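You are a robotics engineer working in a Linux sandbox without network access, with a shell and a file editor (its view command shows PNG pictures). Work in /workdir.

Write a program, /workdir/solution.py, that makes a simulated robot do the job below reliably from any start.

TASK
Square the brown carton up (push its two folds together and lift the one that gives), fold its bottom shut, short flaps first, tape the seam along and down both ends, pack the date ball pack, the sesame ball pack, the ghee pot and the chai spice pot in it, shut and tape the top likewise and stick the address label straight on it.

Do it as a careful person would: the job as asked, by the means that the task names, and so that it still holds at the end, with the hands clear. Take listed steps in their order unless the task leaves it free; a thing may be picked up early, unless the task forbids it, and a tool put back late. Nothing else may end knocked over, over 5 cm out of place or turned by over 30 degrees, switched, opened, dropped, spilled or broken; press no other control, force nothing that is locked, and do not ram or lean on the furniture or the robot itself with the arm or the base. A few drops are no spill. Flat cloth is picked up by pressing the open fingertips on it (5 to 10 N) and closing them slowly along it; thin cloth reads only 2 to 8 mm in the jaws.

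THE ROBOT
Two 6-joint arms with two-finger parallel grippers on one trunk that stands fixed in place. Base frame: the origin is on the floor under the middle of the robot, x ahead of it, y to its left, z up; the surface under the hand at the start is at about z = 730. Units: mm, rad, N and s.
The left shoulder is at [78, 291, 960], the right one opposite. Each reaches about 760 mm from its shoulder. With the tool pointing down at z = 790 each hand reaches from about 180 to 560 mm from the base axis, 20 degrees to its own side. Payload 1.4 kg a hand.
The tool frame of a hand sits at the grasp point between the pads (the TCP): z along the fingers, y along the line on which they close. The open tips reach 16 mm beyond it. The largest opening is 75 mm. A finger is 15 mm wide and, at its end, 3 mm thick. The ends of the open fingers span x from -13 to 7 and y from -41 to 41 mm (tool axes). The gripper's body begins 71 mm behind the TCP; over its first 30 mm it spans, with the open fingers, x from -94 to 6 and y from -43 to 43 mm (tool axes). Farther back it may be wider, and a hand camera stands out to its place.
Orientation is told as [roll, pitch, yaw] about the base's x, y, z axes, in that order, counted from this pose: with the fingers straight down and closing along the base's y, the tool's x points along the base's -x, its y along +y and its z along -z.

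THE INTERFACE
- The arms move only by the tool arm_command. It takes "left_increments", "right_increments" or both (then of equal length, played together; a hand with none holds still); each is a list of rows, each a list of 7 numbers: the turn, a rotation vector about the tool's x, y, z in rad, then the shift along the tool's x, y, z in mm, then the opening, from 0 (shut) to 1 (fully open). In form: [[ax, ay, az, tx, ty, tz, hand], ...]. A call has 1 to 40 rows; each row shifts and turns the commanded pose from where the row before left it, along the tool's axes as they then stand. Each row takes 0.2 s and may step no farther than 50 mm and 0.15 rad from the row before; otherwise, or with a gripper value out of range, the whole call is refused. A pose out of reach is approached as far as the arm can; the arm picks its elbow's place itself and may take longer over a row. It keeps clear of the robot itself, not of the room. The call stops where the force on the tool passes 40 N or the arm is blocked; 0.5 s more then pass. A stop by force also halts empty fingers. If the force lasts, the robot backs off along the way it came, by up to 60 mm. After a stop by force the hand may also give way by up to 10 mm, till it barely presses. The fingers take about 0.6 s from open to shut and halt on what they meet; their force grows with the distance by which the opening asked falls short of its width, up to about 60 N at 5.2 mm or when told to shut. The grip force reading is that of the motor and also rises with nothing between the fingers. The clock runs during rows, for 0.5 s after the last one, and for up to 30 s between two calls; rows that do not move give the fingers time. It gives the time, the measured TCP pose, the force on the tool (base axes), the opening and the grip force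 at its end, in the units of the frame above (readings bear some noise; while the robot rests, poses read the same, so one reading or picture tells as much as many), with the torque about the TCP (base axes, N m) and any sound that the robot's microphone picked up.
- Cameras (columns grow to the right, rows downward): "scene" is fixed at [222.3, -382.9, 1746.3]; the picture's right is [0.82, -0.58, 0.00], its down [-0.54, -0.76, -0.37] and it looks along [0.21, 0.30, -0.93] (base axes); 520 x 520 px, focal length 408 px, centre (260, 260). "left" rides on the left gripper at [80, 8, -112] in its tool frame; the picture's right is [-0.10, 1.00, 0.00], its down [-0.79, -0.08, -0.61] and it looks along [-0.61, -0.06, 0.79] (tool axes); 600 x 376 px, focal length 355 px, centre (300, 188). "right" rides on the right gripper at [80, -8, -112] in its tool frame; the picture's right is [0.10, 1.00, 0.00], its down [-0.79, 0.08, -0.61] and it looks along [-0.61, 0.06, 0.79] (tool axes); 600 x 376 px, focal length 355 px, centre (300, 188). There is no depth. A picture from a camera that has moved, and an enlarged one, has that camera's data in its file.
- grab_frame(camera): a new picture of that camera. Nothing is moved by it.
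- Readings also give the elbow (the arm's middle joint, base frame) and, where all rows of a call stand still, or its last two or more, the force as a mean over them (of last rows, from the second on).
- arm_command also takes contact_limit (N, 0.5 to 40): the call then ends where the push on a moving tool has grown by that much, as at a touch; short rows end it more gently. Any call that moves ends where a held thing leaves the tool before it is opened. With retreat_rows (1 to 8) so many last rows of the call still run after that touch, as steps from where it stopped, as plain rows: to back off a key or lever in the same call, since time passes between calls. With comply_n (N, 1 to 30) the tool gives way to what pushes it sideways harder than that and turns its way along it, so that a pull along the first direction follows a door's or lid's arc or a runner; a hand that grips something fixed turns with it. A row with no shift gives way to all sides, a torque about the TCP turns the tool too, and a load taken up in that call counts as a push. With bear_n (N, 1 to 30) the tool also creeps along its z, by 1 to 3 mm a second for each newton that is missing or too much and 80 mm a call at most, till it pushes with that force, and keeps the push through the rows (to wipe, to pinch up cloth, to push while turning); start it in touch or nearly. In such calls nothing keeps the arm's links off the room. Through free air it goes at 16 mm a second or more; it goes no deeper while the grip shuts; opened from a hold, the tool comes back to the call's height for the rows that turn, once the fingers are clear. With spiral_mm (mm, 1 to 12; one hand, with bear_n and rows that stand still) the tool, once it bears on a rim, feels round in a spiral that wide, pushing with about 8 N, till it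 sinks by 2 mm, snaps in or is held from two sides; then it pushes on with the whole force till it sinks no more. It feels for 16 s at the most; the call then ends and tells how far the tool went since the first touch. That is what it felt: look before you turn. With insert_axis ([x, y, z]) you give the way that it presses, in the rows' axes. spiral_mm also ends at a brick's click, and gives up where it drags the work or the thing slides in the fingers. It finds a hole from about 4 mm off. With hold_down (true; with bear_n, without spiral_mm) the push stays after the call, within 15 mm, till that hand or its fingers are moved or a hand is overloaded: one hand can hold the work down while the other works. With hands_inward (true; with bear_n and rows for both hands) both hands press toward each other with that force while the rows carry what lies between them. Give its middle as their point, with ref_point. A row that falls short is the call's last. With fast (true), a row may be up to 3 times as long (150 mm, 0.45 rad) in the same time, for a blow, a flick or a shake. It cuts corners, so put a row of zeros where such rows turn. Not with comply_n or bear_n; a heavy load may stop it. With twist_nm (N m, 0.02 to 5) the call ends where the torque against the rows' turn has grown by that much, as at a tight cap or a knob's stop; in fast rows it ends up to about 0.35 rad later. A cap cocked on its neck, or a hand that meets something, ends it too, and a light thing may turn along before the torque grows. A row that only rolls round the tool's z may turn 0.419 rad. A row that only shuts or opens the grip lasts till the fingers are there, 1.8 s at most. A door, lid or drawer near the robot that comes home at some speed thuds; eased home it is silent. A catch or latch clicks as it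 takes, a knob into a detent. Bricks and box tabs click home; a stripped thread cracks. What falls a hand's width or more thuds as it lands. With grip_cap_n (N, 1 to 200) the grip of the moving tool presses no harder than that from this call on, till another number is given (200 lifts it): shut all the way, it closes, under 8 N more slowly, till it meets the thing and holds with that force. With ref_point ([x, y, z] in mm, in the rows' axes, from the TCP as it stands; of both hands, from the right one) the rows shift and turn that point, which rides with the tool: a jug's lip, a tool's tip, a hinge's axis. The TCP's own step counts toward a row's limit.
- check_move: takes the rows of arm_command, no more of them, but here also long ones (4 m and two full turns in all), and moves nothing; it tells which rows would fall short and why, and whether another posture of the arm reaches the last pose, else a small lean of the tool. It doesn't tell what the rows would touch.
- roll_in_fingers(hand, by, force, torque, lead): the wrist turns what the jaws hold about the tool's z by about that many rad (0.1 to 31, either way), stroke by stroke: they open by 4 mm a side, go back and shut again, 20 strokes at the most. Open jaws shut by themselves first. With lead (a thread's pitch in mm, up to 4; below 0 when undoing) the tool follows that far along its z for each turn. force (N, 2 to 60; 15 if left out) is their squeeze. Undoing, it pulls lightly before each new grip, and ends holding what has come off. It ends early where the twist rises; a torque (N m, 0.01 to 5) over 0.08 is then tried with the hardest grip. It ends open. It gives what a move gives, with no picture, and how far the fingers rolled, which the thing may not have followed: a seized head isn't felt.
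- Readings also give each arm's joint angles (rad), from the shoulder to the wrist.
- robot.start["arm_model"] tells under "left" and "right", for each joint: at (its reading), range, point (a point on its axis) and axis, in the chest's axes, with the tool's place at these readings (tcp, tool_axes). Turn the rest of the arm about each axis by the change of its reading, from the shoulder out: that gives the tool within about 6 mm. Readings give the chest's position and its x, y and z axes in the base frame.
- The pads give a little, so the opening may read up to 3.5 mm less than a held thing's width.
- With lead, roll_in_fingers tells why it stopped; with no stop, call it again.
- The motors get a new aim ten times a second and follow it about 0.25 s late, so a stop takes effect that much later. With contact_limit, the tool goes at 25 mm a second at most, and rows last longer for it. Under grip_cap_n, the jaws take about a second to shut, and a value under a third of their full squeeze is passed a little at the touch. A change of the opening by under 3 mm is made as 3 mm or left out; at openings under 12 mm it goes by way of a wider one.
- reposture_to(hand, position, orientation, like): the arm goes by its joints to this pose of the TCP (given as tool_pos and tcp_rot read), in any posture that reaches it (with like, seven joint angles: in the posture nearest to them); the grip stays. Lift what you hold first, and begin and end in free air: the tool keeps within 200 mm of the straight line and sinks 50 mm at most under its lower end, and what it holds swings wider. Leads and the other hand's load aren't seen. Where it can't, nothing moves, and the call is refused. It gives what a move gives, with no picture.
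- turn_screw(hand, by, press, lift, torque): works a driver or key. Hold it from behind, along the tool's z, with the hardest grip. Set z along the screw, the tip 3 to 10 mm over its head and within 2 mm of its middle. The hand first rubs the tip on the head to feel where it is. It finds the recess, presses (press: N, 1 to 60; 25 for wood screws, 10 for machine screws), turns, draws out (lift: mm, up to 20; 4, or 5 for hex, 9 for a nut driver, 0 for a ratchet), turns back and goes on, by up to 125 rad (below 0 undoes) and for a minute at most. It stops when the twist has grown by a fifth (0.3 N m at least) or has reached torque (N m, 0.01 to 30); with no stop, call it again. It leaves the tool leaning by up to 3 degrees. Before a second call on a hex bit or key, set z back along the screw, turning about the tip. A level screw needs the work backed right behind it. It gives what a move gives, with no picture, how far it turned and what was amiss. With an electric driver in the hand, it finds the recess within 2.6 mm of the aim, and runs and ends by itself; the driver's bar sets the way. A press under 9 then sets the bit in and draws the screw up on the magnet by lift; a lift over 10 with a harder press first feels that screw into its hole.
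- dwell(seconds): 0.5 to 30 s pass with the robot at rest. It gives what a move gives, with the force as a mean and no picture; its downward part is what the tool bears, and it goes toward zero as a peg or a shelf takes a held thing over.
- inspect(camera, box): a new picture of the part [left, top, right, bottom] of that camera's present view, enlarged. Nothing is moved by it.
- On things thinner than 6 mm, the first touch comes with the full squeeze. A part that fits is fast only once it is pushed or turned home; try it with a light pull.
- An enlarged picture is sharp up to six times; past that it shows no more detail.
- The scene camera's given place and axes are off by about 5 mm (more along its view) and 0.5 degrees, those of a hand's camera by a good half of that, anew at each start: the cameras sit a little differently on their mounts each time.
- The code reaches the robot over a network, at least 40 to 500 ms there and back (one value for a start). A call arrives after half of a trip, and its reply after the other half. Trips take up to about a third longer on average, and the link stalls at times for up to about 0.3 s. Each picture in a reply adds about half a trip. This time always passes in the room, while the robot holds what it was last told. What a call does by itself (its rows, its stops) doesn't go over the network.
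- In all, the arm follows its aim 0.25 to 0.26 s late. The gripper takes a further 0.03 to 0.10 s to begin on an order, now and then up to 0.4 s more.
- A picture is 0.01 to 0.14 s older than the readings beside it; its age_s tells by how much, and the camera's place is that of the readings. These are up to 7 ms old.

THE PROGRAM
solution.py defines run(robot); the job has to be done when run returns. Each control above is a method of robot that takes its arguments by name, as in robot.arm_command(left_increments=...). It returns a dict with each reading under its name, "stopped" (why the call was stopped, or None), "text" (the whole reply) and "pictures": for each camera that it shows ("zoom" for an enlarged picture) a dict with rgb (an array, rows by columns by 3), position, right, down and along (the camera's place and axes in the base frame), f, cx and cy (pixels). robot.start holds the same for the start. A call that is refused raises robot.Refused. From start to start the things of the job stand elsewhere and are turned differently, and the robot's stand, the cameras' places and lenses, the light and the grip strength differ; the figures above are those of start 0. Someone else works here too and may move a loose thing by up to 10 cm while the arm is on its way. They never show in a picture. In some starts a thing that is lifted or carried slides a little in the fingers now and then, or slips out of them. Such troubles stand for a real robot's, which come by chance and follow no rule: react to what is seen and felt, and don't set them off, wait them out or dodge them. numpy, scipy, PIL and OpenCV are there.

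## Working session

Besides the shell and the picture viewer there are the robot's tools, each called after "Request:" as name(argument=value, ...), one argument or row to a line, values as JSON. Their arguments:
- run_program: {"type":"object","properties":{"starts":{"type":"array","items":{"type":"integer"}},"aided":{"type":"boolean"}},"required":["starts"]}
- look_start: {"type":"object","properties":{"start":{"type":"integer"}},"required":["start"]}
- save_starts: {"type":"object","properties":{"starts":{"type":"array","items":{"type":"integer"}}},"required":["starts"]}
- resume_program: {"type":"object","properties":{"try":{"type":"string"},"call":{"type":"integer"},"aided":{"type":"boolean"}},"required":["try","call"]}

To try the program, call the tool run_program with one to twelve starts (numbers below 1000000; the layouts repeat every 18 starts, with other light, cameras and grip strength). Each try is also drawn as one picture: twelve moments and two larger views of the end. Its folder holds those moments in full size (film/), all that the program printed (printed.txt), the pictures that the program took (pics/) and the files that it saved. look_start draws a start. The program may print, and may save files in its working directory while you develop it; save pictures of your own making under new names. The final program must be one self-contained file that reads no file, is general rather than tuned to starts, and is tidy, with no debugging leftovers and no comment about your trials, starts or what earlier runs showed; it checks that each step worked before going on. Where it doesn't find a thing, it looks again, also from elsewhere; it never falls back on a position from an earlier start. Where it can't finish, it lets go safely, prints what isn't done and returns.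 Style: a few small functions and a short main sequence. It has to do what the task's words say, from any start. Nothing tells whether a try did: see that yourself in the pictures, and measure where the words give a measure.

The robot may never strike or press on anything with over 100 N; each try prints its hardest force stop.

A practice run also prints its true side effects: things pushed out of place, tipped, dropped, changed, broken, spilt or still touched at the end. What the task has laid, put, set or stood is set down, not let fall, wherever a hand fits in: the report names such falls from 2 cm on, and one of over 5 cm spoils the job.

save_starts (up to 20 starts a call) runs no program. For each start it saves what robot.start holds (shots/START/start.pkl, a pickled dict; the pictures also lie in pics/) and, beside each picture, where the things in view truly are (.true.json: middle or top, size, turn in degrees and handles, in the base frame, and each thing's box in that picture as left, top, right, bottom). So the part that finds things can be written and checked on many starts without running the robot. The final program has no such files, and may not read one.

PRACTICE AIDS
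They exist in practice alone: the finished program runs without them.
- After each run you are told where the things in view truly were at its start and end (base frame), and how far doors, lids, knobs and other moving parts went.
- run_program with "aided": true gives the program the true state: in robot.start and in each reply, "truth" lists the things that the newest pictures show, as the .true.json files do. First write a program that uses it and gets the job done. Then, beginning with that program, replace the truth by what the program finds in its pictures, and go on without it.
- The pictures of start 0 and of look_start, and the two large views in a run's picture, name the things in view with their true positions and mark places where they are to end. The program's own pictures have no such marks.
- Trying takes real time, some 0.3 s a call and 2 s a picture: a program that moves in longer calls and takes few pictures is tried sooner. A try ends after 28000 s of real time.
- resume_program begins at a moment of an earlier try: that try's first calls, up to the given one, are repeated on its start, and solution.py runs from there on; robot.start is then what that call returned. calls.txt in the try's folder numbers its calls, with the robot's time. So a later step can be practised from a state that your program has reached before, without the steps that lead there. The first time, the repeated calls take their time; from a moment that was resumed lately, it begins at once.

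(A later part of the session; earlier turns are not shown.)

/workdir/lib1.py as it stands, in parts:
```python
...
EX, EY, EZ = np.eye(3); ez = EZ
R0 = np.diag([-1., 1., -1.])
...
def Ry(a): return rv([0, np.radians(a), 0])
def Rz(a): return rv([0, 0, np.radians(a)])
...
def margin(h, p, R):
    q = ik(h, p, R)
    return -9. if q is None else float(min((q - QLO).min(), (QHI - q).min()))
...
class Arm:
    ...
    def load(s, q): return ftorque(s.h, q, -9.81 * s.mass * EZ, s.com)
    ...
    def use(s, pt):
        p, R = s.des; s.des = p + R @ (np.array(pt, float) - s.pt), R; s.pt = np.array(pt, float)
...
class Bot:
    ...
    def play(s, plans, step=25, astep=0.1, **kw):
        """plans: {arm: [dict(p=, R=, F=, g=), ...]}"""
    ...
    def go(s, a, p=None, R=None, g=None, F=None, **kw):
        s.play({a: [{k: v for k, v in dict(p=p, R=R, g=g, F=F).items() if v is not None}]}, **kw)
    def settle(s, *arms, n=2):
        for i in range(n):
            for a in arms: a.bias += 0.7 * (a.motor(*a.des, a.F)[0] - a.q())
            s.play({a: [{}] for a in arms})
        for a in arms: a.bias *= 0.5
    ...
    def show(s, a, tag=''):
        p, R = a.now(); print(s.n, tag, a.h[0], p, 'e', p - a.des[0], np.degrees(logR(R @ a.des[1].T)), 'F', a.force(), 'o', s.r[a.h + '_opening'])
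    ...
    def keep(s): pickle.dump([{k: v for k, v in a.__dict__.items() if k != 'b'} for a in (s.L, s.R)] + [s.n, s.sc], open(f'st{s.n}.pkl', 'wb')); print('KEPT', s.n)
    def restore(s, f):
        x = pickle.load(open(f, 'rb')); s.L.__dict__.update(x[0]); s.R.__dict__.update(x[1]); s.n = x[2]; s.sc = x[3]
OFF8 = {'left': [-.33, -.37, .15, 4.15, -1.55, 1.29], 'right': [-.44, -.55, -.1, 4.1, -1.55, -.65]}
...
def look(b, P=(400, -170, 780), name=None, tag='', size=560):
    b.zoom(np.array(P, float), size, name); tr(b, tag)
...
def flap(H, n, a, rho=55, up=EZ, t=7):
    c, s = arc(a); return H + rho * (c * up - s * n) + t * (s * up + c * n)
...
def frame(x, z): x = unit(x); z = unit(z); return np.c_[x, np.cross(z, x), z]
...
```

```bash
cd /workdir && cat lib1.py && cat exp.py
```

```text
import numpy as np, pickle, time, cv2
from PIL import Image
from scipy.spatial.transform import Rotation as Rot
np.set_printoptions(precision=1, suppress=True, linewidth=160)
EX, EY, EZ = np.eye(3); ez = EZ
R0 = np.diag([-1., 1., -1.])
SIDE = {'left': 1., 'right': -1.}; L, R_ = 'left', 'right'
QLO = np.array([-2.583, -1.535, 0.035, -1.535, 0.035, -2.059]); QHI = np.array([3.019, 2.059, 3.054, 1.535, 3.106, 2.059])
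KP = np.array([80, 80, 80, 10, 10, 10.]); FRICTION = np.array([.4, .6, .6, .08, .05, .04])
FLEX = np.radians([0.08, .08, .06, .6, 1., 1.])
def rv(v): return cv2.Rodrigues(np.array(v, float))[0]
def logR(R): return Rot.from_matrix(R).as_rotvec()
def Rx(a): return rv([np.radians(a), 0, 0])
def Ry(a): return rv([0, np.radians(a), 0])
def Rz(a): return rv([0, 0, np.radians(a)])
def rpy2R(r): return Rot.from_euler('xyz', r).as_matrix() @ R0
def R2rpy(R): return Rot.from_matrix(R @ R0).as_euler('xyz')
def deg(r, p, y): return rpy2R(np.radians([r, p, y]))
def unit(v): return np.asarray(v, float) / np.linalg.norm(v)
def save(p, n): Image.fromarray(p['rgb']).save(n + '.png'); pickle.dump({k: v for k, v in p.items() if k != 'rgb'}, open(n + '.pkl', 'wb'))
def pose(r, h): return np.array(r[h + '_tool_pos'], float), rpy2R(r[h + '_tcp_rot'])
def joints(r, h): return np.delete(np.array(r[h + '_joint angles'], float), 2)
FORE = np.hypot(245, 60); FANG = np.arctan2(60, 245)
def ik(h, p, R):
    s = SIDE[h]
    W = np.asarray(p, float) - 166.3 * R[:, 2] - 44 * R[:, 0] - [60, 300 * s, 960]
    psi = np.arctan2(W[1], W[0]); er = np.array([np.cos(psi), np.sin(psi), 0]); et = np.array([-er[1], er[0], 0])
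    z = R[:, 2]; th = np.arctan2(-z[2], z @ er); lat = np.arcsin(np.clip(z @ et, -1, 1))
    r, hh = W @ er - 20 - 74 * np.cos(th), W[2] + 74 * np.sin(th)
    D = np.hypot(r, hh); c = (264 ** 2 + D * D - FORE ** 2) / (2 * 264 * D)
    if abs(c) > 1: return None
    q1 = np.arctan2(r, hh) - np.arccos(c)
    fa = np.arctan2(-(hh - 264 * np.cos(q1)), r - 264 * np.sin(q1)) + FANG
    x0 = -np.sin(th) * er - np.cos(th) * np.array([0, 0, 1.])
    roll = np.arctan2(np.cross(x0, R[:, 0]) @ z, x0 @ R[:, 0])
    return np.array([-s * psi, q1, fa - q1 + np.pi / 2, th - fa, np.pi / 2 + s * lat, -s * roll])
def margin(h, p, R):
    q = ik(h, p, R)
    return -9. if q is None else float(min((q - QLO).min(), (QHI - q).min()))
def project(pc, P):
    d = np.asarray(P, float) - pc['position']; w = d @ pc['along']
    return np.stack([pc['cx'] + pc['f'] * (d @ pc['right']) / w, pc['cy'] + pc['f'] * (d @ pc['down']) / w], -1)
TR = {}
def tr(b, tag=''):
    o = []
    for t in b.truth or []:
        n = t['name']; TR[n] = t
        if n == 'brown carton': o.insert(0, f"C{[int(x) for x in t['centre']]} y{t['yaw']:.0f} t{t['tilt']}")
        elif 'now' in t: w = n.split()[2:]; o.append(w[0][0] + w[1][0].upper() + f"{t['now']:.0f}")
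    print('  T', tag, ' '.join(sorted(o)))
def fk(h, q, jac=False):
    s = SIDE[h]; R = Rz(np.degrees(-s * q[0])); P = [np.array([60, 300 * s, 960.])]; A = [np.array([0, 0, -s])]
    p = P[0] + R @ [20, 0, 0]; P.append(p); A.append(R[:, 1]); R = R @ rv([0, q[1], 0])
    p = p + R @ [0, 0, 264]; P.append(p); A.append(R[:, 1]); R = R @ rv([0, q[2] - np.pi / 2, 0])
    p = p + R @ [245, 0, 60]; P.append(p); A.append(R[:, 1]); R = R @ rv([0, q[3], 0])
    p = p + R @ [74, 0, 0]; P.append(p); A.append(s * R[:, 2]); R = R @ rv([0, 0, s * (q[4] - np.pi / 2)])
    P.append(p); A.append(-s * R[:, 0]); R = R @ rv([-s * q[5], 0, 0])
    p = p + R @ [166.3, 0, -44]; R = R @ np.array([[0, 0, 1], [0, 1, 0], [-1, 0, 0.]])
    if jac: return p, R, np.array(P), np.array(A)
    return p, R
def jacobian(h, q, at=None):
    p, R, P, A = fk(h, q, True)
    return np.vstack([np.cross(A, (p if at is None else at) - P).T, A.T])

def gtorque(h, q):
    p, R, P, A = fk(h, q, True); tq = np.zeros(6)
    for k, m, c in ((1, 1.2, (P[1] + P[2]) / 2), (2, 1., (P[2] + P[3]) / 2), (3, .45, (P[3] + P[4]) / 2), (4, .4, P[4]), (5, .7, P[4] + 80 * R[:, 2])):
        tq[:k + 1] += np.sum(np.cross(c - P[:k + 1], [0, 0, -9.81e-3 * m]) * A[:k + 1], 1)
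    return tq
def ftorque(h, q, F, at):
    p, R, P, A = fk(h, q, True)
    return np.sum(np.cross(p + R @ at - P, F) * A, 1) / 1000
class Arm:
    def __init__(s, bot, h, off):
        s.b, s.h, s.off = bot, h, np.radians(off)
        s.cmd = pose(bot.r, h); s.g = 1. if bot.r[h + '_opening'] > 72 else 0.
        s.pt = np.array([-3, 0, 16.]); s.mass = 0; s.com = np.zeros(3); s.bias = np.zeros(6); s.F = np.zeros(3)
        s.des = s.now()
    def q(s): return joints(s.b.r, s.h)
    def load(s, q): return ftorque(s.h, q, -9.81 * s.mass * EZ, s.com)
    def delta(s, q, F): return s.off + FLEX * (gtorque(s.h, q) + s.load(q) - ftorque(s.h, q, F, s.pt))
    def force(s):
        q = s.q(); qc = ik(s.h, *s.cmd)
        tau = KP * (qc - q) + s.load(q)
        J = np.array([ftorque(s.h, q, e, s.pt) for e in np.eye(3)]).T
        return np.linalg.lstsq(J / FRICTION[:, None], tau / FRICTION, rcond=None)[0]
    def tcp(s): q = s.q(); return fk(s.h, q + s.delta(q, s.F))
    def now(s): p, R = s.tcp(); return p + R @ s.pt, R
    def use(s, pt):
        p, R = s.des; s.des = p + R @ (np.array(pt, float) - s.pt), R; s.pt = np.array(pt, float)
    def motor(s, p, R, F):
        q = ik(s.h, p - R @ s.pt, R)
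        if q is None: raise ValueError(f'unreachable {s.h} {p}')
        return q - s.delta(q, F), q
    def aim(s, p, R, F):
        m, q = s.motor(p, R, F)
        c = m + (ftorque(s.h, q, F, s.pt) - s.load(q)) / KP + s.bias
        if min((c - QLO).min(), (QHI - c).min()) < 0.003: print('LIMIT', s.h, p, np.round(c, 2).tolist())
        return fk(s.h, np.clip(c, QLO + .003, QHI - .003))
class Bot:
    def __init__(s, robot, off=None):
        s.robot = robot; s.r = robot.start; s.n = 0; s.sc = robot.start.get('pictures', {}).get('scene')
        s.L, s.R = (Arm(s, h, off[h] if off else np.zeros(6)) for h in SIDE)
    def play(s, plans, step=25, astep=0.1, **kw):
        """plans: {arm: [dict(p=, R=, F=, g=), ...]}"""
        rows = {a: [] for a in plans}
        for i in range(len(next(iter(plans.values())))):
            n = 1; T = {}
            for a in plans:
                w = plans[a][i]; p = np.array(w.get('p', a.des[0]), float); R = w.get('R', a.des[1]); F = np.array(w.get('F', a.F), float) * np.ones(3)
                a.g = w.get('g', a.g); T[a] = p, R, F
                c = a.aim(p, R, F)
                n = int(max(n, np.ceil(np.linalg.norm(c[0] - a.cmd[0]) / step), np.ceil(np.linalg.norm(p - a.des[0]) / step), np.ceil(np.linalg.norm(logR(a.cmd[1].T @ c[1])) / astep)))
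            for a in plans:
                (p0, R0_), F0, (p, R, F) = a.des, a.F, T[a]; w = logR(R0_.T @ R)
                c0 = a.aim(p0, R0_, F0); dp, dw = a.cmd[0] - c0[0], logR(a.cmd[1] @ c0[1].T)
                for k in np.arange(1, n + 1) / n:
                    c = a.aim(p0 + k * (p - p0), R0_ @ rv(k * w), F0 + k * (F - F0)); c = c[0] + (1 - k) * dp, rv((1 - k) * dw) @ c[1]
                    d, t = a.cmd[1].T @ (c[0] - a.cmd[0]), logR(a.cmd[1].T @ c[1])
                    rows[a].append([float(x) for x in (*t, *d, a.g)]); a.cmd = c
                a.des, a.F = (p, R), F
        N = len(next(iter(rows.values())))
        for i in range(0, N, 40):
            s.r = s.robot.arm_command(**{a.h + '_increments': rows[a][i:i + 40] for a in plans}, **kw); s.n += 1
            for l in s.r['text'].split('\n'):
                if ':' not in l or not l.startswith(('clock', 'left_', 'right_', 'chest', 'left joints', 'right joints')): print('  !!', s.n, l[:200])
            if s.r['stopped'] or 'out of reach' in s.r['text']:
                for a in plans: a.cmd = pose(s.r, a.h); a.F = np.zeros(3); a.bias *= 0; a.des = a.now()
                break
    def go(s, a, p=None, R=None, g=None, F=None, **kw):
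        s.play({a: [{k: v for k, v in dict(p=p, R=R, g=g, F=F).items() if v is not None}]}, **kw)
    def settle(s, *arms, n=2):
        for i in range(n):
            for a in arms: a.bias += 0.7 * (a.motor(*a.des, a.F)[0] - a.q())
            s.play({a: [{}] for a in arms})
        for a in arms: a.bias *= 0.5
    def jump(s, a, p, R):
        p = np.array(p, float); a.F = np.zeros(3); a.bias *= 0; c = a.aim(p, R, a.F)
        s.r = s.robot.reposture_to(hand=a.h, position=c[0].tolist(), orientation=R2rpy(c[1]).tolist()); s.n += 1
        a.cmd, a.des = c, (p, R)
    def show(s, a, tag=''):
        p, R = a.now(); print(s.n, tag, a.h[0], p, 'e', p - a.des[0], np.degrees(logR(R @ a.des[1].T)), 'F', a.force(), 'o', s.r[a.h + '_opening'])
    def zoom(s, P, size, name=None, cam='scene', pc=None):
        pc = pc or s.sc
        u, v = project(pc, P); k = size / 2 * pc['f'] / ((np.array(P) - pc['position']) @ pc['along'])
        H, Wd = pc['rgb'].shape[:2]
        r = s.robot.inspect(camera=cam, box=[int(max(0, u - k)), int(max(0, v - k)), int(min(Wd, u + k)), int(min(H, v + k))]); s.n += 1
        s.truth = r.get('truth')
        if name: save(r['pictures']['zoom'], name)
        return r['pictures']['zoom']
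    def snap(s, cam, name=None):
        r = s.robot.grab_frame(camera=cam); s.n += 1; s.truth = r.get('truth')
        if cam == 'scene': s.sc = r['pictures'][cam]
        if name: save(r['pictures'][cam], name)
        return r['pictures'][cam]
    def keep(s): pickle.dump([{k: v for k, v in a.__dict__.items() if k != 'b'} for a in (s.L, s.R)] + [s.n, s.sc], open(f'st{s.n}.pkl', 'wb')); print('KEPT', s.n)
    def restore(s, f):
        x = pickle.load(open(f, 'rb')); s.L.__dict__.update(x[0]); s.R.__dict__.update(x[1]); s.n = x[2]; s.sc = x[3]
OFF8 = {'left': [-.33, -.37, .15, 4.15, -1.55, 1.29], 'right': [-.44, -.55, -.1, 4.1, -1.55, -.65]}
def gunframe(yaw, al):
    t = Rz(yaw)[:, 0]; a = np.radians(al)
    return np.c_[np.cos(a) * ez - np.sin(a) * t, np.sin(a) * ez + np.cos(a) * t, np.cross(ez, t)]
GRIP = np.array([-50, -16.5, 0.]); ROLLER = np.array([141.5, -50.5, 0]); GT = Ry(-45) @ R0
def ptruth(b): print([(x['name'], x['centre'], x.get('foot_top_z'), x.get('handles')) for x in b.truth if 'gun' in x['name'] or 'tape' in x['name']])
def look(b, P=(400, -170, 780), name=None, tag='', size=560):
    b.zoom(np.array(P, float), size, name); tr(b, tag)
def arc(t): return np.cos(np.radians(t)), np.sin(np.radians(t))
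def flap(H, n, a, rho=55, up=EZ, t=7):
    c, s = arc(a); return H + rho * (c * up - s * n) + t * (s * up + c * n)
def ik_many(h, p, R):
    """Joint angles and margin to the limits for arrays of poses."""
    s = SIDE[h]; x, z = R[..., 0], R[..., 2]
    W = p - 166.3 * z - 44 * x - [60, 300 * s, 960]
    psi = np.arctan2(W[..., 1], W[..., 0]); er = np.stack([np.cos(psi), np.sin(psi), 0 * psi], -1); et = np.cross(EZ, er)
    dot = lambda a, b: (a * b).sum(-1)
    th = np.arctan2(-z[..., 2], dot(z, er)); lat = np.arcsin(np.clip(dot(z, et), -1, 1))
    r, hh = dot(W, er) - 20 - 74 * np.cos(th), W[..., 2] + 74 * np.sin(th)
    D = np.hypot(r, hh); c = (264 ** 2 + D * D - FORE ** 2) / (2 * 264 * D)
    q1 = np.arctan2(r, hh) - np.arccos(np.clip(c, -1, 1))
    fa = np.arctan2(-(hh - 264 * np.cos(q1)), r - 264 * np.sin(q1)) + FANG
    x0 = -np.sin(th)[..., None] * er - np.cos(th)[..., None] * EZ
    roll = np.arctan2(dot(np.cross(x0, x), z), dot(x0, x))
    q = np.stack([-s * psi, q1, fa - q1 + np.pi / 2, th - fa, np.pi / 2 + s * lat, -s * roll], -1)
    m = np.minimum(q - QLO, QHI - q).min(-1)
    return q, np.minimum.reduce([m, (264 + FORE - D) / 100, 1.35 - abs(lat), (dot(W, er) - 130) / 200])
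def hand_points(w=0):
    P = [(x, s * (w / 2 + t), z) for z, t, back in ((16, 3, -9), (4, 5.5, -21), (-8, 8, -32), (-28, 13, -50), (-45, 18, -70), (-57, 21, -93)) for x in np.linspace(4, back, 2 - back // 30) for s in (1, -1)]
    P += [(x, y, z) for x in np.linspace(6, -94, 5) for y in (-43, -15, 15, 43) for z in (-71, -98) if abs(y) > 20 or x in (6, -94)]
    P += [(-44 + 36 * np.cos(a), 36 * np.sin(a), z) for a in np.arange(7) * .9 for z in (-120, -150, -185)]
    P += [(88 + x, y, -120 + z) for x in (-14, 14) for y in (-22, 22) for z in (-14, 14)] + [(x, 0, -125) for x in (10, 35, 60)]
    return np.array(P, float)
def box(c, size, R=np.eye(3)): return np.array(c, float), np.array(size, float) / 2, R
def clearance(P, boxes):
    d = np.full(P.shape[:-1], 1e3)
    for c, half, R in boxes:
        e = abs((P - c) @ R) - half
        d = np.minimum(d, np.linalg.norm(np.maximum(e, 0), axis=-1) + np.minimum(e.max(-1), 0))
    return d
TILTS = np.array([Rz(az) @ Ry(-t) @ Rz(yaw - az) @ R0 for t in range(0, 71, 7) for az in np.linspace(0, 360, int(t * .55) + 1, endpoint=False) for yaw in range(-180, 180, 15)])
def choose(a, stages, Rs=TILTS, w=0, cost=None, pt=None):
    """stages: [(point, obstacles)]. The orientation that is best for all of them."""
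    pt = a.pt if pt is None else np.array(pt, float)
    H = hand_points(w) - pt; need = np.clip(.15 * np.linalg.norm(H, axis=1) - 4, -4, 14)
    m = np.min([ik_many(a.h, np.asarray(p) - Rs @ pt, Rs)[1] for p, _ in stages], 0)
    keep = m > min(.05, m.max() - .1); Rs, m = Rs[keep], m[keep]; HR = np.einsum('nij,kj->nki', Rs, H)
    far = need > 0
    c = np.min([(clearance(HR[:, far] + p, B) / need[far].clip(3)).min(1) for p, B in stages], 0)
    score = np.minimum(m / .3, 1.3) + np.minimum(c, 1.3) + 3 * np.minimum(np.minimum(m / .3, c), 1) - (cost(Rs) if cost else 0)
    i = score.argmax(); z = Rs[i][:, 2]
    print('   choose', a.h[0], f'm {m[i]:.2f} c {c[i]:.1f} tilt {np.degrees(np.arccos(-z[2])):.0f} az {np.degrees(np.arctan2(z[1], z[0])):.0f} yaw {np.degrees(R2rpy(Rs[i])[2]):.0f}')
    return Rs[i]
def frame(x, z): x = unit(x); z = unit(z); return np.c_[x, np.cross(z, x), z]
def flapbox(H, n, a, length, up=EZ):
    c, s = arc(a); d = c * up - s * n
    return box(H + 37 * d + 2 * (s * up + c * n), (length, 4, 74), frame(np.cross(n, up), d))
def carton(c, e1, short=(0, 0), long=(0, 0), up=EZ, h=175):
    """c: middle of the long hinges' level."""
    e2 = np.cross(up, e1); F = frame(e1, up); m = c - h / 2 * up
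    return ([box(m + 112 * s * e1 - 4 * up, (4, 156, h), F) for s in (1, -1)] + [box(m + 77 * s * e2, (226, 4, h), F) for s in (1, -1)]
            + [flapbox(c + 110 * s * e1 - 4 * up, s * e1, a, 146, up) for s, a in zip((1, -1), short)] + [flapbox(c + 75 * s * e2, s * e2, a, 216, up) for s, a in zip((1, -1), long)])
TABLE = box([500, 0, 630], [900, 2000, 200])
def handbox(a):
    p, R = a.tcp(); return [box(p + R @ [-44, 0, -130], (110, 96, 130), R), box(p + R @ [-20, 0, -25], (55, 90, 82), R), box(p + R @ [50, 0, -122], (105, 44, 30), R)]
def near(R, k=1.): return lambda Rs: k * np.arccos(np.clip((np.einsum('nij,ij->n', Rs, R) - 1) / 2, -1, 1))
def run(robot):
    b = Bot(robot, OFF8); b.restore('/workdir/runs/022_start8/st37.pkl'); l, r = b.L, b.R
    e1 = Rz(78) @ EX; up = Rz(168) @ EX; m = np.array([387, -124.5, 809.]); c = m + 50.5 * up
    l.use([-3, 0, 16]); r.use([-3, 0, 16])
    top = m - 20 * e1 + 79 * ez
    b.go(r, top + 25 * ez, Rz(-12) @ R0, 1); b.settle(r); b.go(r, top + 2 * ez, step=4); b.go(r, top, F=-12 * ez, step=3); b.show(r); look(b)
    G = [TABLE, box([376, 231, 757], (170, 270, 54), Rz(-153))] + handbox(r)
    P = lambda t: flap(c + 110 * e1 - 4 * up - 25 * ez, e1, t, 48, up)
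    R = choose(l, [(P(t), G + carton(c, e1, (t, 0), up=up)) for t in (0, 45, 90, 135)])
    b.go(l, P(0) + 25 * e1 + 60 * up + 100 * ez, R, 0); b.go(l, P(0) + 25 * e1); b.settle(l); b.show(l); b.keep()
    for A in ((-10, 0, 15), (30,), (45, 60), (75, 90), (105, 120), (135,), (120, 105, 90), (75, 60, 45, 30)):
        b.play({l: [dict(p=P(t)) for t in A]}, step=6); b.show(l); look(b, tag=A[-1], name=f'f{len(A)}_{A[-1]}')
    b.keep()
```

```bash
cd /workdir && ls runs runs/026_start8 && (ls runs/026_start8/*.py >/dev/null 2>&1 && tail -n 25 runs/026_start8/*.py); cat runs/026_start8/printed.txt | tail -30; tail -n 20 runs/026_start8/calls.txt | cut -c1-200
```

```text
runs:
002_start8
003_start10
004_start10
005_start10
006_start0
007_start8
008_start7
009_start0
010_start7
011_start7
012_start8
013_start3
013_start8
014_start8
015_start8
016_start8
017_start8
018_start8
019_start8
020_start8
021_start8
022_start8
023_start8
024_start8
025_start8
026_start8
027_start8

runs/026_start8:
calls.txt
f135.pkl
f135.png
f15.pkl
f15.png
f45.pkl
f45.png
f90.pkl
f90.png
film
film.png
g1.pkl
g1.png
g2.pkl
g2.png
pics
printed.txt
solution.py
st63.pkl
st77.pkl
def frame(x, z): x = unit(x); z = unit(z); return np.c_[x, np.cross(z, x), z]
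def flapbox(H, n, a, length):
    c, s = arc(a); d = c * ez - s * n
    return box(H + 37 * d + 2 * (s * ez + c * n), (length, 4, 74), frame(np.cross(n, ez), d))
def carton(c, e1, short=0, long=(0, 0)):
    """c: middle of the long hinges' level."""
    e2 = np.cross(ez, e1); h = c[2] - 730
    return [box(c - (h / 2 + 4) * ez, (226, 156, h), frame(e1, ez))] * (short <= 90) + [flapbox(c + 110 * s * e1 - 4 * ez, s * e1, short, 146) for s in (1, -1)] + [flapbox(c + 75 * s * e2, s * e2, a, 216) for s, a in zip((1, -1), long)] + [box(c + 77 * s * e2 - h / 2 * ez, (226, 4, h), frame(e1, ez)) for s in (1, -1)]
def near(R, k=1.): return lambda Rs: k * np.arccos(np.clip((np.einsum('nij,ij->n', Rs, R) - 1) / 2, -1, 1))
def run(robot):
    b = Bot(robot, OFF8); b.restore('/workdir/runs/023_start8/st56.pkl'); l, r = b.L, b.R
    e1 = Rz(78) @ EX; S = ((l, 1), (r, -1))
    def at(P, f, w=114): return {a: [dict(p=P + w * s * e1, F=-f * s * e1)] for a, s in S}
    P = np.array([350, -130, 900.])
    b.play(at(P, 4), step=8); look(b)
    b.play(at(P - 8 * ez, 4), step=3); b.show(l); b.show(r); look(b)
    b.play(at(P - 8 * ez, 0, 116), step=3); b.play(at(P - 8 * ez, 0, 135), step=6); look(b, name='g1'); b.keep()
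    c = np.array([*(np.add(TR['brown carton left wall']['centre'], TR['brown carton right wall']['centre']) / 2)[:2], 905.]); print(c)
    l.use([-3, 0, 16]); r.use([-3, 0, 16]); P = {a: lambda t, s=s: flap(c + 110 * s * e1 - 4 * ez, s * e1, t) + 3 * ez for a, s in S}
    RR = {a: choose(a, [(P[a](t), carton(c, e1, t) + [box(c - s * 125 * e1 + 100 * ez, (240, 500, 500), frame(e1, ez))]) for t in (0, 45, 90, 135)], cost=near(a.des[1], .5)) for a, s in S}
    b.play({a: [dict(p=P[a](0) + 30 * s * e1, R=RR[a])] for a, s in S}); b.settle(l, r)
    for A in ((-10, 0, 15), (30, 45), (60, 75, 90), (105, 120, 135)):
        b.play({a: [dict(p=P[a](t)) for t in A] for a in P}, step=6); b.show(l); b.show(r); look(b, tag=A[-1], name=f'f{A[-1]}')
    b.play({a: [dict(p=P[a](t)) for t in (120, 105, 90, 70)] for a in P}, step=6)
    b.play({a: [dict(p=a.des[0] - 80 * a.des[1][:, 2])] for a in P}); look(b, name='g2'); b.keep()
  T  C[291, -103, 873] y-99 t91 bB0 bT-1 bW100 fB0 lB0 lT1 lW80 rB-0 rT-0 rW80
59  l [369.8 -21.4 889.9] e [-3.9 -2.9 -2.1] [-0.5  0.7 -0.7] F [-0.4 -2.9  0.3] o 0.0
59  r [ 326.9 -238.   892. ] e [ 0.6  3.5 -0. ] [0.7 0.4 0.5] F [0.7 2.9 0.4] o 0.0
  T  C[290, -101, 866] y-99 t90 bB0 bT-1 bW100 fB0 lB0 lT1 lW80 rB-0 rT-0 rW80
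  T  C[290, -102, 856] y-99 t90 bB0 bW100 fB0 fT0 lB0 lT1 lW80 rB-0 rT-0 rW80
KEPT 63
[ 362.5 -127.   905. ]
   choose l m 0.77 c 1.3 tilt 56 az -70 yaw 9
   choose r m 0.50 c 1.2 tilt 49 az 53 yaw -32
67  l [387.7 -23.3 958. ] e [ 4.5  6.3 -0.2] [ 0.6 -0.3  1.3] F [-0.2 -2.2 -0.8] o 0.0
67  r [ 342.2 -228.3  956. ] e [ 0.4 -3.8 -2.2] [-0.7  0.7 -0.5] F [ 1.4  2.  -0.4] o 0.0
  T 15 C[304, -99, 856] y-92 t90 bB0 bW106 fB0 fT0 lB6 lT1 lW74 rB5 rT-0 rW74
69  l [381.4 -50.4 947.8] e [3.6 4.3 2.1] [ 0.4 -0.4  0.9] F [ 0.  -2.  -0.7] o 0.0
69  r [ 347.9 -203.   945.8] e [ 0.7 -3.7  0.1] [-0.4 -0.1 -0.3] F [ 2.2  3.2 -2.1] o 0.0
  T 45 C[317, -100, 856] y-67 t90 bB-1 bW137 fB-1 fT0 lB4 lT1 lW43 rB3 rT-0 rW43
71  l [374.9 -73.  911.6] e [0.9 0.2 3.6] [-0.  -0.3 -0. ] F [ 0.2 -0.8 -0.3] o 0.0
71  r [ 350.8 -182.1  909.2] e [-0.3 -1.3  1.2] [ 0. -0. -0.] F [ 1.8  2.3 -1.6] o 0.0
  T 90 C[375, -184, 856] y-42 t90 bB-1 bT-0 bW118 fB-1 fT0 lB2 lT1 lW62 rB1 rW62
73  l [377.3 -64.9 874.5] e [ 0.6 -4.7  6.6] [-0.8 -0.2 -0.3] F [-0.   1.4  0.2] o 0.0
73  r [ 346.9 -191.1  872.6] e [-1.4  2.7  4.6] [ 1.6 -0.3  0.6] F [ 2.2  1.7 -3.2] o 0.0
  T 135 C[385, -186, 856] y-42 t90 bB-1 bT1 bW117 fB-1 fT-1 lB2 lT1 lW63 rB1 rW63
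  T  C[385, -186, 856] y-42 t90 bB-1 bT1 bW117 fB-1 fT-1 lB2 lT1 lW63 rB1 rW63
KEPT 77
58 97.0 s inspect
59 98.3 s arm_command
60 98.5 s inspect
61 100.9 s arm_command
62 102.3 s arm_command
63 102.5 s inspect
64 104.8 s arm_command
65 105.7 s arm_command
66 106.6 s arm_command
67 109.1 s arm_command
68 109.2 s inspect
69 111.5 s arm_command
70 111.6 s inspect
71 114.3 s arm_command
72 114.5 s inspect
73 117.2 s arm_command
74 117.3 s inspect
75 120.9 s arm_command
76 122.4 s arm_command
77 122.7 s inspect
```

```bash
cd /workdir && python3 -c "
import json
t=json.load(open('shots/8/pics/000_scene.true.json'))
print(json.dumps(t)[:6000])"; ls shots/8 shots/8/pics; nproc; free -g
```

```text
{"time_s": 0.0, "things": [{"name": "brown carton", "centre": [397.0, -88.0, 732.0], "size": [220.0, 101.0, 4.0], "yaw": -104.0, "tilt": 0, "foot_top_z": [730.0, 733.0]}, {"name": "date ball pack", "centre": [422.0, 142.0, 761.0], "size": [135.0, 42.0, 38.0], "yaw": -153.0, "tilt": 0, "foot_top_z": [742.0, 780.0], "box": [161, 206, 208, 272]}, {"name": "brown carton inside", "top": [354.0, -77.0, 808.0], "size": [208.0, 138.0], "yaw": -104.0}, {"name": "sesame ball pack", "centre": [383.0, 217.0, 761.0], "size": [135.0, 42.0, 38.0], "yaw": -153.0, "tilt": 0, "foot_top_z": [742.0, 780.0], "box": [125, 224, 173, 291]}, {"name": "ghee pot", "centre": [380.0, 322.0, 763.0], "size": [50.0, 50.0, 42.0], "yaw": -153.0, "tilt": 0, "foot_top_z": [742.0, 784.0], "box": [84, 250, 113, 274]}, {"name": "chai spice pot", "centre": [300.0, 281.0, 761.0], "size": [50.0, 50.0, 38.0], "yaw": -153.0, "tilt": 0, "foot_top_z": [742.0, 780.0], "box": [102, 283, 131, 310]}, {"name": "address label", "centre": [612.0, 22.0, 805.0], "size": [76.0, 114.0, 0.0], "yaw": -66.0, "tilt": 0, "foot_top_z": [804.0,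 806.0], "box": [211, 121, 265, 177]}, {"name": "order board", "centre": [376.0, 231.0, 736.0], "size": [170.0, 270.0, 12.0], "yaw": -153.0, "tilt": 0, "foot_top_z": [730.0, 742.0], "box": [73, 206, 217, 327]}, {"name": "brown carton front bottom flap", "centre": [311.0, -66.0, 732.0], "handles": [[291.0, -24.0, 732.0]], "moves": "turns", "axis": [0.25, 0.97, 0.0], "pivot": [348.0, -75.0, 732.0], "now": 0.0, "shut_open": [90.0, 0.0], "box": [230, 276, 329, 317]}, {"name": "brown carton left bottom flap", "centre": [323.0, -33.0, 738.0], "handles": [[288.0, -49.0, 739.0]], "moves": "turns", "axis": [-0.25, -0.97, 0.03], "pivot": [360.0, -42.0, 738.0], "now": 0.0, "shut_open": [90.0, 0.0], "box": [231, 260, 304, 308]}, {"name": "brown carton left wall", "centre": [405.0, -54.0, 738.0], "moves": "turns", "axis": [-0.97, 0.25, 0.0], "pivot": [387.0, -126.0, 739.0], "now": 2.0, "shut_open": [90.0, 0.0], "box": [237, 221, 313, 274]}, {"name": "brown carton back bottom flap", "centre": [273.0, -211.0, 741.0], "handles": [[236.0, -238.0, 741.0]], "moves": "turns", "axis": [-0.25, -0.97, 0.0], "pivot": [310.0, -220.0, 741.0], "now": 0.0, "shut_open": [90.0, 0.0], "box": [300, 276, 406, 332]}, {"name": "brown carton back wall", "centre": [360.0, -233.0, 741.0], "moves": "turns", "axis": [-0.97, 0.25, 0.0], "pivot": [332.0, -340.0, 739.0], "now": 178.0, "shut_open": [90.0, 0.0], "box": [304, 235, 410, 298]}, {"name": "brown carton left top flap", "centre": [488.0, -75.0, 738.0], "handles": [[517.0, -82.0, 738.0]], "moves": "turns", "axis": [0.25, 0.97, -0.03], "pivot": [451.0, -65.0, 738.0], "now": 0.0, "shut_open": [90.0, 0.0], "box": [248, 191, 293, 230]}, {"name": "brown carton front top flap", "centre": [483.0, -110.0, 732.0], "handles": [[512.0, -117.0, 732.0]], "moves": "turns",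 "axis": [-0.25, -0.97, 0.0], "pivot": [446.0, -100.0, 732.0], "now": 0.0, "shut_open": [90.0, 0.0]}, {"name": "brown carton back top flap", "centre": [446.0, -255.0, 741.0], "handles": [[474.0, -262.0, 741.0]], "moves": "turns", "axis": [0.25, 0.97, 0.0], "pivot": [409.0, -246.0, 741.0], "now": 0.0, "shut_open": [90.0, 0.0], "box": [354, 215, 384, 246]}]}
shots/8:
pics
start.pkl

shots/8/pics:
000_left.json
000_left.png
000_left.true.json
000_right.json
000_right.png
000_right.true.json
000_scene.json
000_scene.png
000_scene.true.json
2
               total        used        free      shared  buff/cache   available
Mem:               3           0           3           0           0           3
Swap:              0           0           0
```

```bash
cd /workdir && cat > exp.py <<'EOF'
def run(robot):
    b = Bot(robot, OFF8); b.restore('/workdir/runs/026_start8/st63.pkl'); l, r = b.L, b.R
    e1 = Rz(78) @ EX; S = ((l, 1), (r, -1)); c = np.array([362.5, -127, 905])
    l.use([-3, 0, 16]); r.use([-3, 0, 16])
    P = {a: lambda t, s=s: flap(c + 110 * s * e1 - 4 * ez, s * e1, t, 58) for a, s in S}
    RR = {l: lambda t: Rz(-102) @ Ry(-t) @ R0, r: lambda t: Rz(78) @ Ry(-t) @ R0}
    b.play({a: [dict(p=a.des[0] + 30 * s * e1 + 30 * ez)] for a, s in S})
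    b.play({a: [dict(p=P[a](0) + 40 * s * e1, R=RR[a](50), g=1)] for a, s in S}); b.settle(l, r); b.show(l); b.show(r); look(b, name='f0'); b.keep()
    for A in ((-10, 0), (10, 20), (30, 45), (60, 75, 90), (105, 120, 135)):
        b.play({a: [dict(p=P[a](t), R=RR[a](np.interp(t, (20, 90, 135), (50, 35, 28)))) for t in A] for a in P}, step=5); b.show(l); b.show(r); look(b, tag=A[-1], name=f'f{A[-1]}')
    b.play({a: [dict(p=P[a](t)) for t in (120, 105, 90, 70)] for a in P}, step=6)
    b.play({a: [dict(p=a.des[0] - 80 * a.des[1][:, 2])] for a in P}); look(b, name='g2'); b.keep()
EOF
cat lib1.py exp.py > solution.py
```

```text
(no output)
```

Request:
resume_program(
  try="026_start8",
  call=63,
  aided=true,
)

```text
start 8: the program ran to its end; ended at 130 s after 18 calls; force stops 0; side effects: none; picture: runs/028_start8/film.png
truly, at the start (base frame, mm): brown carton middle [397.0, -88.0, 732.0], turned -104.0 degrees; date ball pack middle [422.0, 142.0, 761.0], turned -153.0 degrees; brown carton inside top [354.0, -77.0, 808.0], turned -104.0 degrees; sesame ball pack middle [383.0, 217.0, 761.0], turned -153.0 degrees; ghee pot middle [380.0, 322.0, 763.0], turned -153.0 degrees; chai spice pot middle [300.0, 281.0, 761.0], turned -153.0 degrees; address label middle [612.0, 22.0, 805.0], turned -66.0 degrees; order board middle [376.0, 231.0, 736.0], turned -153.0 degrees; brown carton front bottom flap middle [311.0, -66.0, 732.0], turned to 0.0 degrees (shut 90.0, open 0.0); brown carton left bottom flap middle [323.0, -33.0, 738.0], turned to 0.0 degrees (shut 90.0, open 0.0); brown carton left wall middle [405.0, -54.0, 738.0], turned to 2.0 degrees (shut 90.0, open 0.0); brown carton back bottom flap middle [273.0, -211.0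, 741.0], turned to 0.0 degrees (shut 90.0, open 0.0); brown carton back wall middle [360.0, -233.0, 741.0], turned to 178.0 degrees (shut 90.0, open 0.0); brown carton left top flap middle [488.0, -75.0, 738.0], turned to 0.0 degrees (shut 90.0, open 0.0); brown carton front top flap middle [483.0, -110.0, 732.0], turned to 0.0 degrees (shut 90.0, open 0.0); brown carton back top flap middle [446.0, -255.0, 741.0], turned to 0.0 degrees (shut 90.0, open 0.0)
truly, at the end (base frame, mm): brown carton middle [299.0, -115.0, 856.0], turned -25.0 degrees; date ball pack middle [422.0, 142.0, 761.0], turned -153.0 degrees; brown carton inside top [332.0, -46.0, 901.0], turned -25.0 degrees; sesame ball pack middle [383.0, 217.0, 761.0], turned -153.0 degrees; address label middle [612.0, 22.0, 805.0], turned -66.0 degrees; brown carton back bottom flap middle [433.0, -42.0, 945.0], turned to 0.7 degrees (shut 90.0, open 0.0); brown carton front bottom flap middle [299.0, -116.0, 945.0], turned to -0.4 degrees (shut 90.0, open 0.0); brown carton right bottom flap middle [466.0, -126.0, 941.0], turned to 1.4 degrees (shut 90.0, open 0.0); brown carton left bottom flap middle [266.0, -30.0, 941.0], turned to 1.2 degrees (shut 90.0, open 0.0); brown carton back wall middle [433.0, -41.0, 856.0], turned to 126.7 degrees (shut 90.0, open 0.0); brown carton right wall middle [467.0, -127.0, 856.0], turned to 53.3 degrees (shut 90.0, open 0.0); brown carton left wall middle [266.0, -30.0, 856.0], turned to 53.3 degrees (shut 90.0, open 0.0); brown carton back top flap middle [433.0, -41.0, 768.0], turned to -0.5 degrees (shut 90.0, open 0.0); brown carton right top flap middle [467.0, -127.0, 772.0], turned to -0.0 degrees (shut 90.0, open 0.0); brown carton front top flap middle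 [299.0, -115.0, 768.0], turned to -0.2 degrees (shut 90.0, open 0.0); brown carton left top flap middle [266.0, -30.0, 772.0], turned to 1.2 degrees (shut 90.0, open 0.0)
truly, parts that move: brown carton front bottom flap turns from 90 (shut) to 0 (open) degrees: 0 at the start, -2 to 0.1 on the way, -0.4 at the end; brown carton left bottom flap turns from 90 (shut) to 0 (open) degrees: 0 at the start, 0 to 4.1 on the way, 1.2 at the end; brown carton left wall turns from 90 (shut) to 0 (open) degrees: 2 at the start, 2 to 79.6 on the way, 53.3 at the end; brown carton back bottom flap turns from 90 (shut) to 0 (open) degrees: 0 at the start, -2.2 to 0.7 on the way, 0.7 at the end; brown carton back wall turns from 90 (shut) to 0 (open) degrees: 178 at the start, 100.4 to 178 on the way, 126.7 at the end; brown carton left top flap turns from 90 (shut) to 0 (open) degrees: 0 at the start, 0 to 1.3 on the way, 1.2 at the end; brown carton front top flap turns from 90 (shut) to 0 (open) degrees: 0 at the start, -3 to 0.5 on the way, -0.2 at the end; brown carton back top flap turns from 90 (shut) to 0 (open) degrees: 0 at the start, -1.1 to 0 on the way, -0.5 at the end
67  l [394.5  24.9 959. ] e [-0.6 -1.7  0. ] [-0.4  0.2 -0.3] F [-0.3  0.9  0.5] o 74.9
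67  r [ 331.  -280.5  958.8] e [ 1.1  0.1 -0.2] [ 0.  -0.   0.1] F [-0.2  0.5 -0.8] o 74.9
  T  C[290, -102, 856] y-99 t90 bB0 bT-1 bW100 fB0 lB0 lT1 lW80 rB-0 rT-0 rW80
KEPT 68
69  l [385.3 -11.1 959.5] e [-1.6  1.4  0.5] [ 0.   0.5 -0.3] F [ 0.2 -0.3 -0.4] o 74.9
69  r [ 338.3 -240.4  958.4] e [ 0.1  1.  -0.6] [-0.2  0.6  0. ] F [ 0.1 -0.2  0.6] o 74.9
  T 0 C[294, -101, 856] y-96 t90 bB0 bT-1 bW100 fB0 lB0 lT1 lW80 rB0 rT-0 rW80
71  l [384.4 -27.6 957.1] e [ 1.8  4.7 -0.8] [0.7 0.1 0.6] F [-0.3 -1.2 -0.5] o 74.9
71  r [ 342.8 -224.   955.6] e [ 0.4 -2.4 -2.3] [-1.   0.8 -0.2] F [0.3 0.9 0.5] o 74.9
  T 20 C[300, -110, 856] y-78 t90 bB0 bT-1 bW112 fB0 lB4 lT1 lW68 rB3 rT-0 rW68
73  l [377.9 -49.7 946.6] e [ 0.1  5.  -0.4] [0.2 0.7 0.3] F [ 0.2 -0.9 -1.2] o 74.9
73  r [ 348.4 -202.1  948.4] e [ 1.2 -2.8  1.5] [-0.3 -0.2 -0.4] F [ 0.5  1.6 -2. ] o 74.9
  T 45 C[268, -103, 856] y-57 t90 bB0 bT-1 bW133 fB-0 lB3 lT1 lW47 rB2 rT-0 rW47
75  l [370.3 -72.1 915.3] e [-3.   4.   7.3] [-0.7  1.2  0.1] F [ 1.1 -1.4 -3.2] o 74.9
75  r [ 355.5 -181.6  912.5] e [ 3.8 -3.7  4.5] [-0.  -0.8 -0.6] F [ 0.7  1.7 -3.6] o 74.9
  T 90 C[285, -121, 856] y-34 t90 bB-2 bT-0 bW149 fB-2 fT-0 lB4 lW31 rB4 rT-0 rW31
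77  l [375.2 -71.8 892. ] e [-0.6 -7.4 27.1] [-4.2  0.7 -0.2] F [ 2.8 -1.8 -8.4] o 74.9
77  r [ 358.8 -180.2  885. ] e [ 9.6  9.5 20. ] [ 3.2 -2.5  0.1] F [  2.9   1.2 -10.5] o 74.9
  T 135 C[292, -109, 856] y-27 t90 bB-2 bT-1 bW162 fB-2 fT-3 lB3 lW18 rB3 rT-0 rW18
  T  C[299, -115, 856] y-25 t90 bB1 bT-0 bW127 fB-0 fT-0 lB1 lW53 rB1 rT-0 rW53
KEPT 81
```

```bash
cd /workdir
cat > exp.py <<'EOF'
def run(robot):
    b = Bot(robot, OFF8); b.restore('/workdir/runs/022_start8/st37.pkl'); l, r = b.L, b.R
    e1 = Rz(78) @ EX; up = Rz(168) @ EX; m = np.array([387, -124.5, 809.]); c = m + 50.5 * up
    l.use([0, 0, 16]); r.use([-3, 0, 16])
    top = m - 20 * e1 + 79 * ez
    b.go(r, top + 25 * ez, Rz(-12) @ R0, 1); b.settle(r); b.go(r, top + 2 * ez, step=4); b.go(r, top, F=-12 * ez, step=3); b.show(r); look(b)
    P = lambda t: flap(c + 110 * e1 - 4 * up - 25 * ez, e1, t, 55, up, 5)
    def RR(t):
        w = Rz(np.interp(t, (0, 60, 120), (0, 0, 25))); return w @ frame(-up, -e1 * np.sin(1.05) - ez * np.cos(1.05))
    print([round(margin(L, P(t) - RR(t) @ l.pt, RR(t)), 2) for t in (0, 45, 90, 120)])
    b.go(l, P(0) + 45 * e1 + 100 * ez, RR(0), 0); b.go(l, P(0) + 25 * e1); b.settle(l); b.show(l); b.keep()
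    for A in ((-10, 0, 10), (20,), (30,), (45, 60), (75, 90), (105,), (120,), (105, 90), (75,), (60, 45, 30)):
        b.play({l: [dict(p=P(t), R=RR(t)) for t in A]}, step=6); b.show(l); look(b, tag=A[-1], name=f'f{len(A)}_{A[-1]}')
    b.keep()
EOF
cat lib1.py exp.py > solution.py
```

```text
(no output)
```

Request:
resume_program(
  try="022_start8",
  call=37,
  aided=true,
)

```text
start 8: the program ran to its end; ended at 107 s after 30 calls; force stops 0; side effects: post carton back is still touched; picture: runs/029_start8/film.png
truly, at the start (base frame, mm): brown carton middle [397.0, -88.0, 732.0], turned -104.0 degrees; date ball pack middle [422.0, 142.0, 761.0], turned -153.0 degrees; brown carton inside top [354.0, -77.0, 808.0], turned -104.0 degrees; sesame ball pack middle [383.0, 217.0, 761.0], turned -153.0 degrees; ghee pot middle [380.0, 322.0, 763.0], turned -153.0 degrees; chai spice pot middle [300.0, 281.0, 761.0], turned -153.0 degrees; address label middle [612.0, 22.0, 805.0], turned -66.0 degrees; order board middle [376.0, 231.0, 736.0], turned -153.0 degrees; brown carton front bottom flap middle [311.0, -66.0, 732.0], turned to 0.0 degrees (shut 90.0, open 0.0); brown carton left bottom flap middle [323.0, -33.0, 738.0], turned to 0.0 degrees (shut 90.0, open 0.0); brown carton left wall middle [405.0, -54.0, 738.0], turned to 2.0 degrees (shut 90.0, open 0.0); brown carton back bottom flap middle [273.0, -211.0, 741.0], turned to 0.0 degrees (shut 90.0, open 0.0); brown carton back wall middle [360.0, -233.0, 741.0], turned to 178.0 degrees (shut 90.0, open 0.0); brown carton left top flap middle [488.0, -75.0, 738.0], turned to 0.0 degrees (shut 90.0, open 0.0); brown carton front top flap middle [483.0, -110.0,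 732.0], turned to 0.0 degrees (shut 90.0, open 0.0); brown carton back top flap middle [446.0, -255.0, 741.0], turned to 0.0 degrees (shut 90.0, open 0.0)
truly, at the end (base frame, mm): brown carton middle [391.0, -193.0, 732.0], turned -93.0 degrees; date ball pack middle [430.0, 119.0, 761.0], turned -158.0 degrees; sesame ball pack middle [383.0, 217.0, 761.0], turned -153.0 degrees; ghee pot middle [380.0, 322.0, 763.0], turned -153.0 degrees; chai spice pot middle [300.0, 281.0, 761.0], turned -153.0 degrees; address label middle [612.0, 22.0, 805.0], turned -66.0 degrees; brown carton back wall middle [395.0, -130.0, 872.0], turned to 65.2 degrees (shut 90.0, open 0.0); brown carton left bottom flap middle [315.0, -47.0, 802.0], turned to 2.8 degrees (shut 90.0, open 0.0); brown carton back top flap middle [484.0, -136.0, 872.0], turned to -0.8 degrees (shut 90.0, open 0.0); brown carton back bottom flap middle [306.0, -125.0, 872.0], turned to 0.0 degrees (shut 90.0, open 0.0); brown carton left wall middle [400.0, -50.0, 801.0], turned to 114.8 degrees (shut 90.0, open 0.0); brown carton left top flap middle [484.0, -56.0, 801.0], turned to 1.3 degrees (shut 90.0, open 0.0); brown carton right wall middle [386.0, -273.0, 803.0], turned to 114.8 degrees (shut 90.0, open 0.0); brown carton right top flap middle [471.0, -278.0, 802.0], turned to -0.0 degrees (shut 90.0, open 0.0); brown carton right bottom flap middle [301.0, -268.0, 802.0], turned to -0.0 degrees (shut 90.0, open 0.0); brown carton front top flap middle [480.0, -199.0, 732.0], turned to 0.1 degrees (shut 90.0, open 0.0)
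truly, parts that move: brown carton front bottom flap turns from 90 (shut) to 0 (open) degrees: 0 at the start, 0 to 0.1 on the way, 0.1 at the end; brown carton left bottom flap turns from 90 (shut) to 0 (open) degrees: 0 at the start, 0 to 15.3 on the way, 2.8 at the end; brown carton left wall turns from 90 (shut) to 0 (open) degrees: 2 at the start, 2 to 114.8 on the way, 114.8 at the end; brown carton back bottom flap turns from 90 (shut) to 0 (open) degrees: 0 at the start, 0 to 0 on the way, 0 at the end; brown carton back wall turns from 90 (shut) to 0 (open) degrees: 178 at the start, 65.2 to 178 on the way, 65.2 at the end; brown carton left top flap turns from 90 (shut) to 0 (open) degrees: 0 at the start, 0 to 1.3 on the way, 1.3 at the end; brown carton front top flap turns from 90 (shut) to 0 (open) degrees: 0 at the start, 0 to 0.1 on the way, 0.1 at the end; brown carton back top flap turns from 90 (shut) to 0 (open) degrees: 0 at the start, -0.8 to 0 on the way, -0.8 at the end
71.8 -61.5 784. ] [0.74, 0.7, 2.39, -0.99, 1.04, -2.49]
LIMIT left [367.1 -62.  784. ] [0.73, 0.7, 2.39, -0.97, 1.01, -2.52]
LIMIT left [362.3 -62.4 784. ] [0.73, 0.69, 2.39, -0.95, 0.98, -2.55]
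LIMIT left [348.1 -60.  784. ] [0.7, 0.68, 2.4, -0.87, 0.87, -2.66]
LIMIT left [362.3 -62.4 784. ] [0.73, 0.69, 2.39, -0.95, 0.98, -2.55]
LIMIT left [357.5 -61.6 784. ] [0.72, 0.69, 2.4, -0.93, 0.94, -2.59]
LIMIT left [352.8 -60.8 784. ] [0.71, 0.68, 2.4, -0.9, 0.91, -2.62]
LIMIT left [348.1 -60.  784. ] [0.7, 0.68, 2.4, -0.87, 0.87, -2.66]
62  l [347.8 -57.9 777.4] e [-0.3  2.1 -6.6] [0.3 3.6 2.4] F [-1.4  2.5  1.5] o 0.0
  T 90 C[391, -193, 732] y-93 t0 bB0 bT-1 bW66 fB0 lB3 lT1 lW114 rB-0 rT-0 rW114
LIMIT left [335. -54. 784.] [0.67, 0.66, 2.39, -0.74, 0.77, -2.8]
LIMIT left [348.1 -60.  784. ] [0.7, 0.68, 2.4, -0.87, 0.87, -2.66]
LIMIT left [343.7 -58.  784. ] [0.69, 0.67, 2.4, -0.83, 0.84, -2.7]
LIMIT left [339.3 -56.  784. ] [0.68, 0.66, 2.39, -0.79, 0.8, -2.75]
LIMIT left [335. -54. 784.] [0.67, 0.66, 2.39, -0.74, 0.77, -2.8]
64  l [333.9 -47.7 772.4] e [ -1.1   6.2 -11.6] [ 1.2 10.8  6.3] F [-0.3  0.7  0.2] o 0.0
  T 75 C[391, -193, 732] y-93 t0 bB0 bT-1 bW65 fB0 lB3 lT1 lW115 rB-0 rT-0 rW115
LIMIT left [323.9 -44.8 784. ] [0.62, 0.64, 2.36, -0.56, 0.67, -2.98]
LIMIT left [335. -54. 784.] [0.67, 0.66, 2.39, -0.74, 0.77, -2.8]
LIMIT left [332.2 -51.7 784. ] [0.66, 0.65, 2.39, -0.7, 0.74, -2.84]
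LIMIT left [329.4 -49.4 784. ] [0.65, 0.65, 2.38, -0.66, 0.72, -2.89]
LIMIT left [326.6 -47.1 784. ] [0.63, 0.64, 2.37, -0.61, 0.69, -2.93]
LIMIT left [323.9 -44.8 784. ] [0.62, 0.64, 2.36, -0.56, 0.67, -2.98]
LIMIT left [315.5 -33.  784. ] [0.61, 0.62, 2.42, -0.57, 0.66, -3.01]
LIMIT left [323.9 -44.8 784. ] [0.62, 0.64, 2.36, -0.56, 0.67, -2.98]
LIMIT left [321.1 -40.8 784. ] [0.62, 0.63, 2.38, -0.56, 0.67, -2.99]
LIMIT left [318.3 -36.9 784. ] [0.61, 0.63, 2.4, -0.57, 0.67, -3.0]
LIMIT left [315.5 -33.  784. ] [0.61, 0.62, 2.42, -0.57, 0.66, -3.01]
LIMIT left [310.5 -19.5 784. ] [0.58, 0.6, 2.46, -0.56, 0.65, -3.05]
LIMIT left [315.5 -33.  784. ] [0.61, 0.62, 2.42, -0.57, 0.66, -3.01]
LIMIT left [313.9 -28.5 784. ] [0.6, 0.61, 2.43, -0.57, 0.66, -3.02]
LIMIT left [312.2 -24.  784. ] [0.59, 0.61, 2.45, -0.57, 0.65, -3.03]
LIMIT left [310.5 -19.5 784. ] [0.58, 0.6, 2.46, -0.56, 0.65, -3.05]
66  l [307.5  -9.1 764.2] e [ -3.1  10.4 -19.8] [ 5.2 22.9 13.3] F [-0.2  2.   1.9] o 0.0
  T 30 C[391, -193, 732] y-93 t0 bB0 bT-1 bW65 fT0 lB3 lT1 lW115 rB-0 rT-0 rW115
KEPT 67
```

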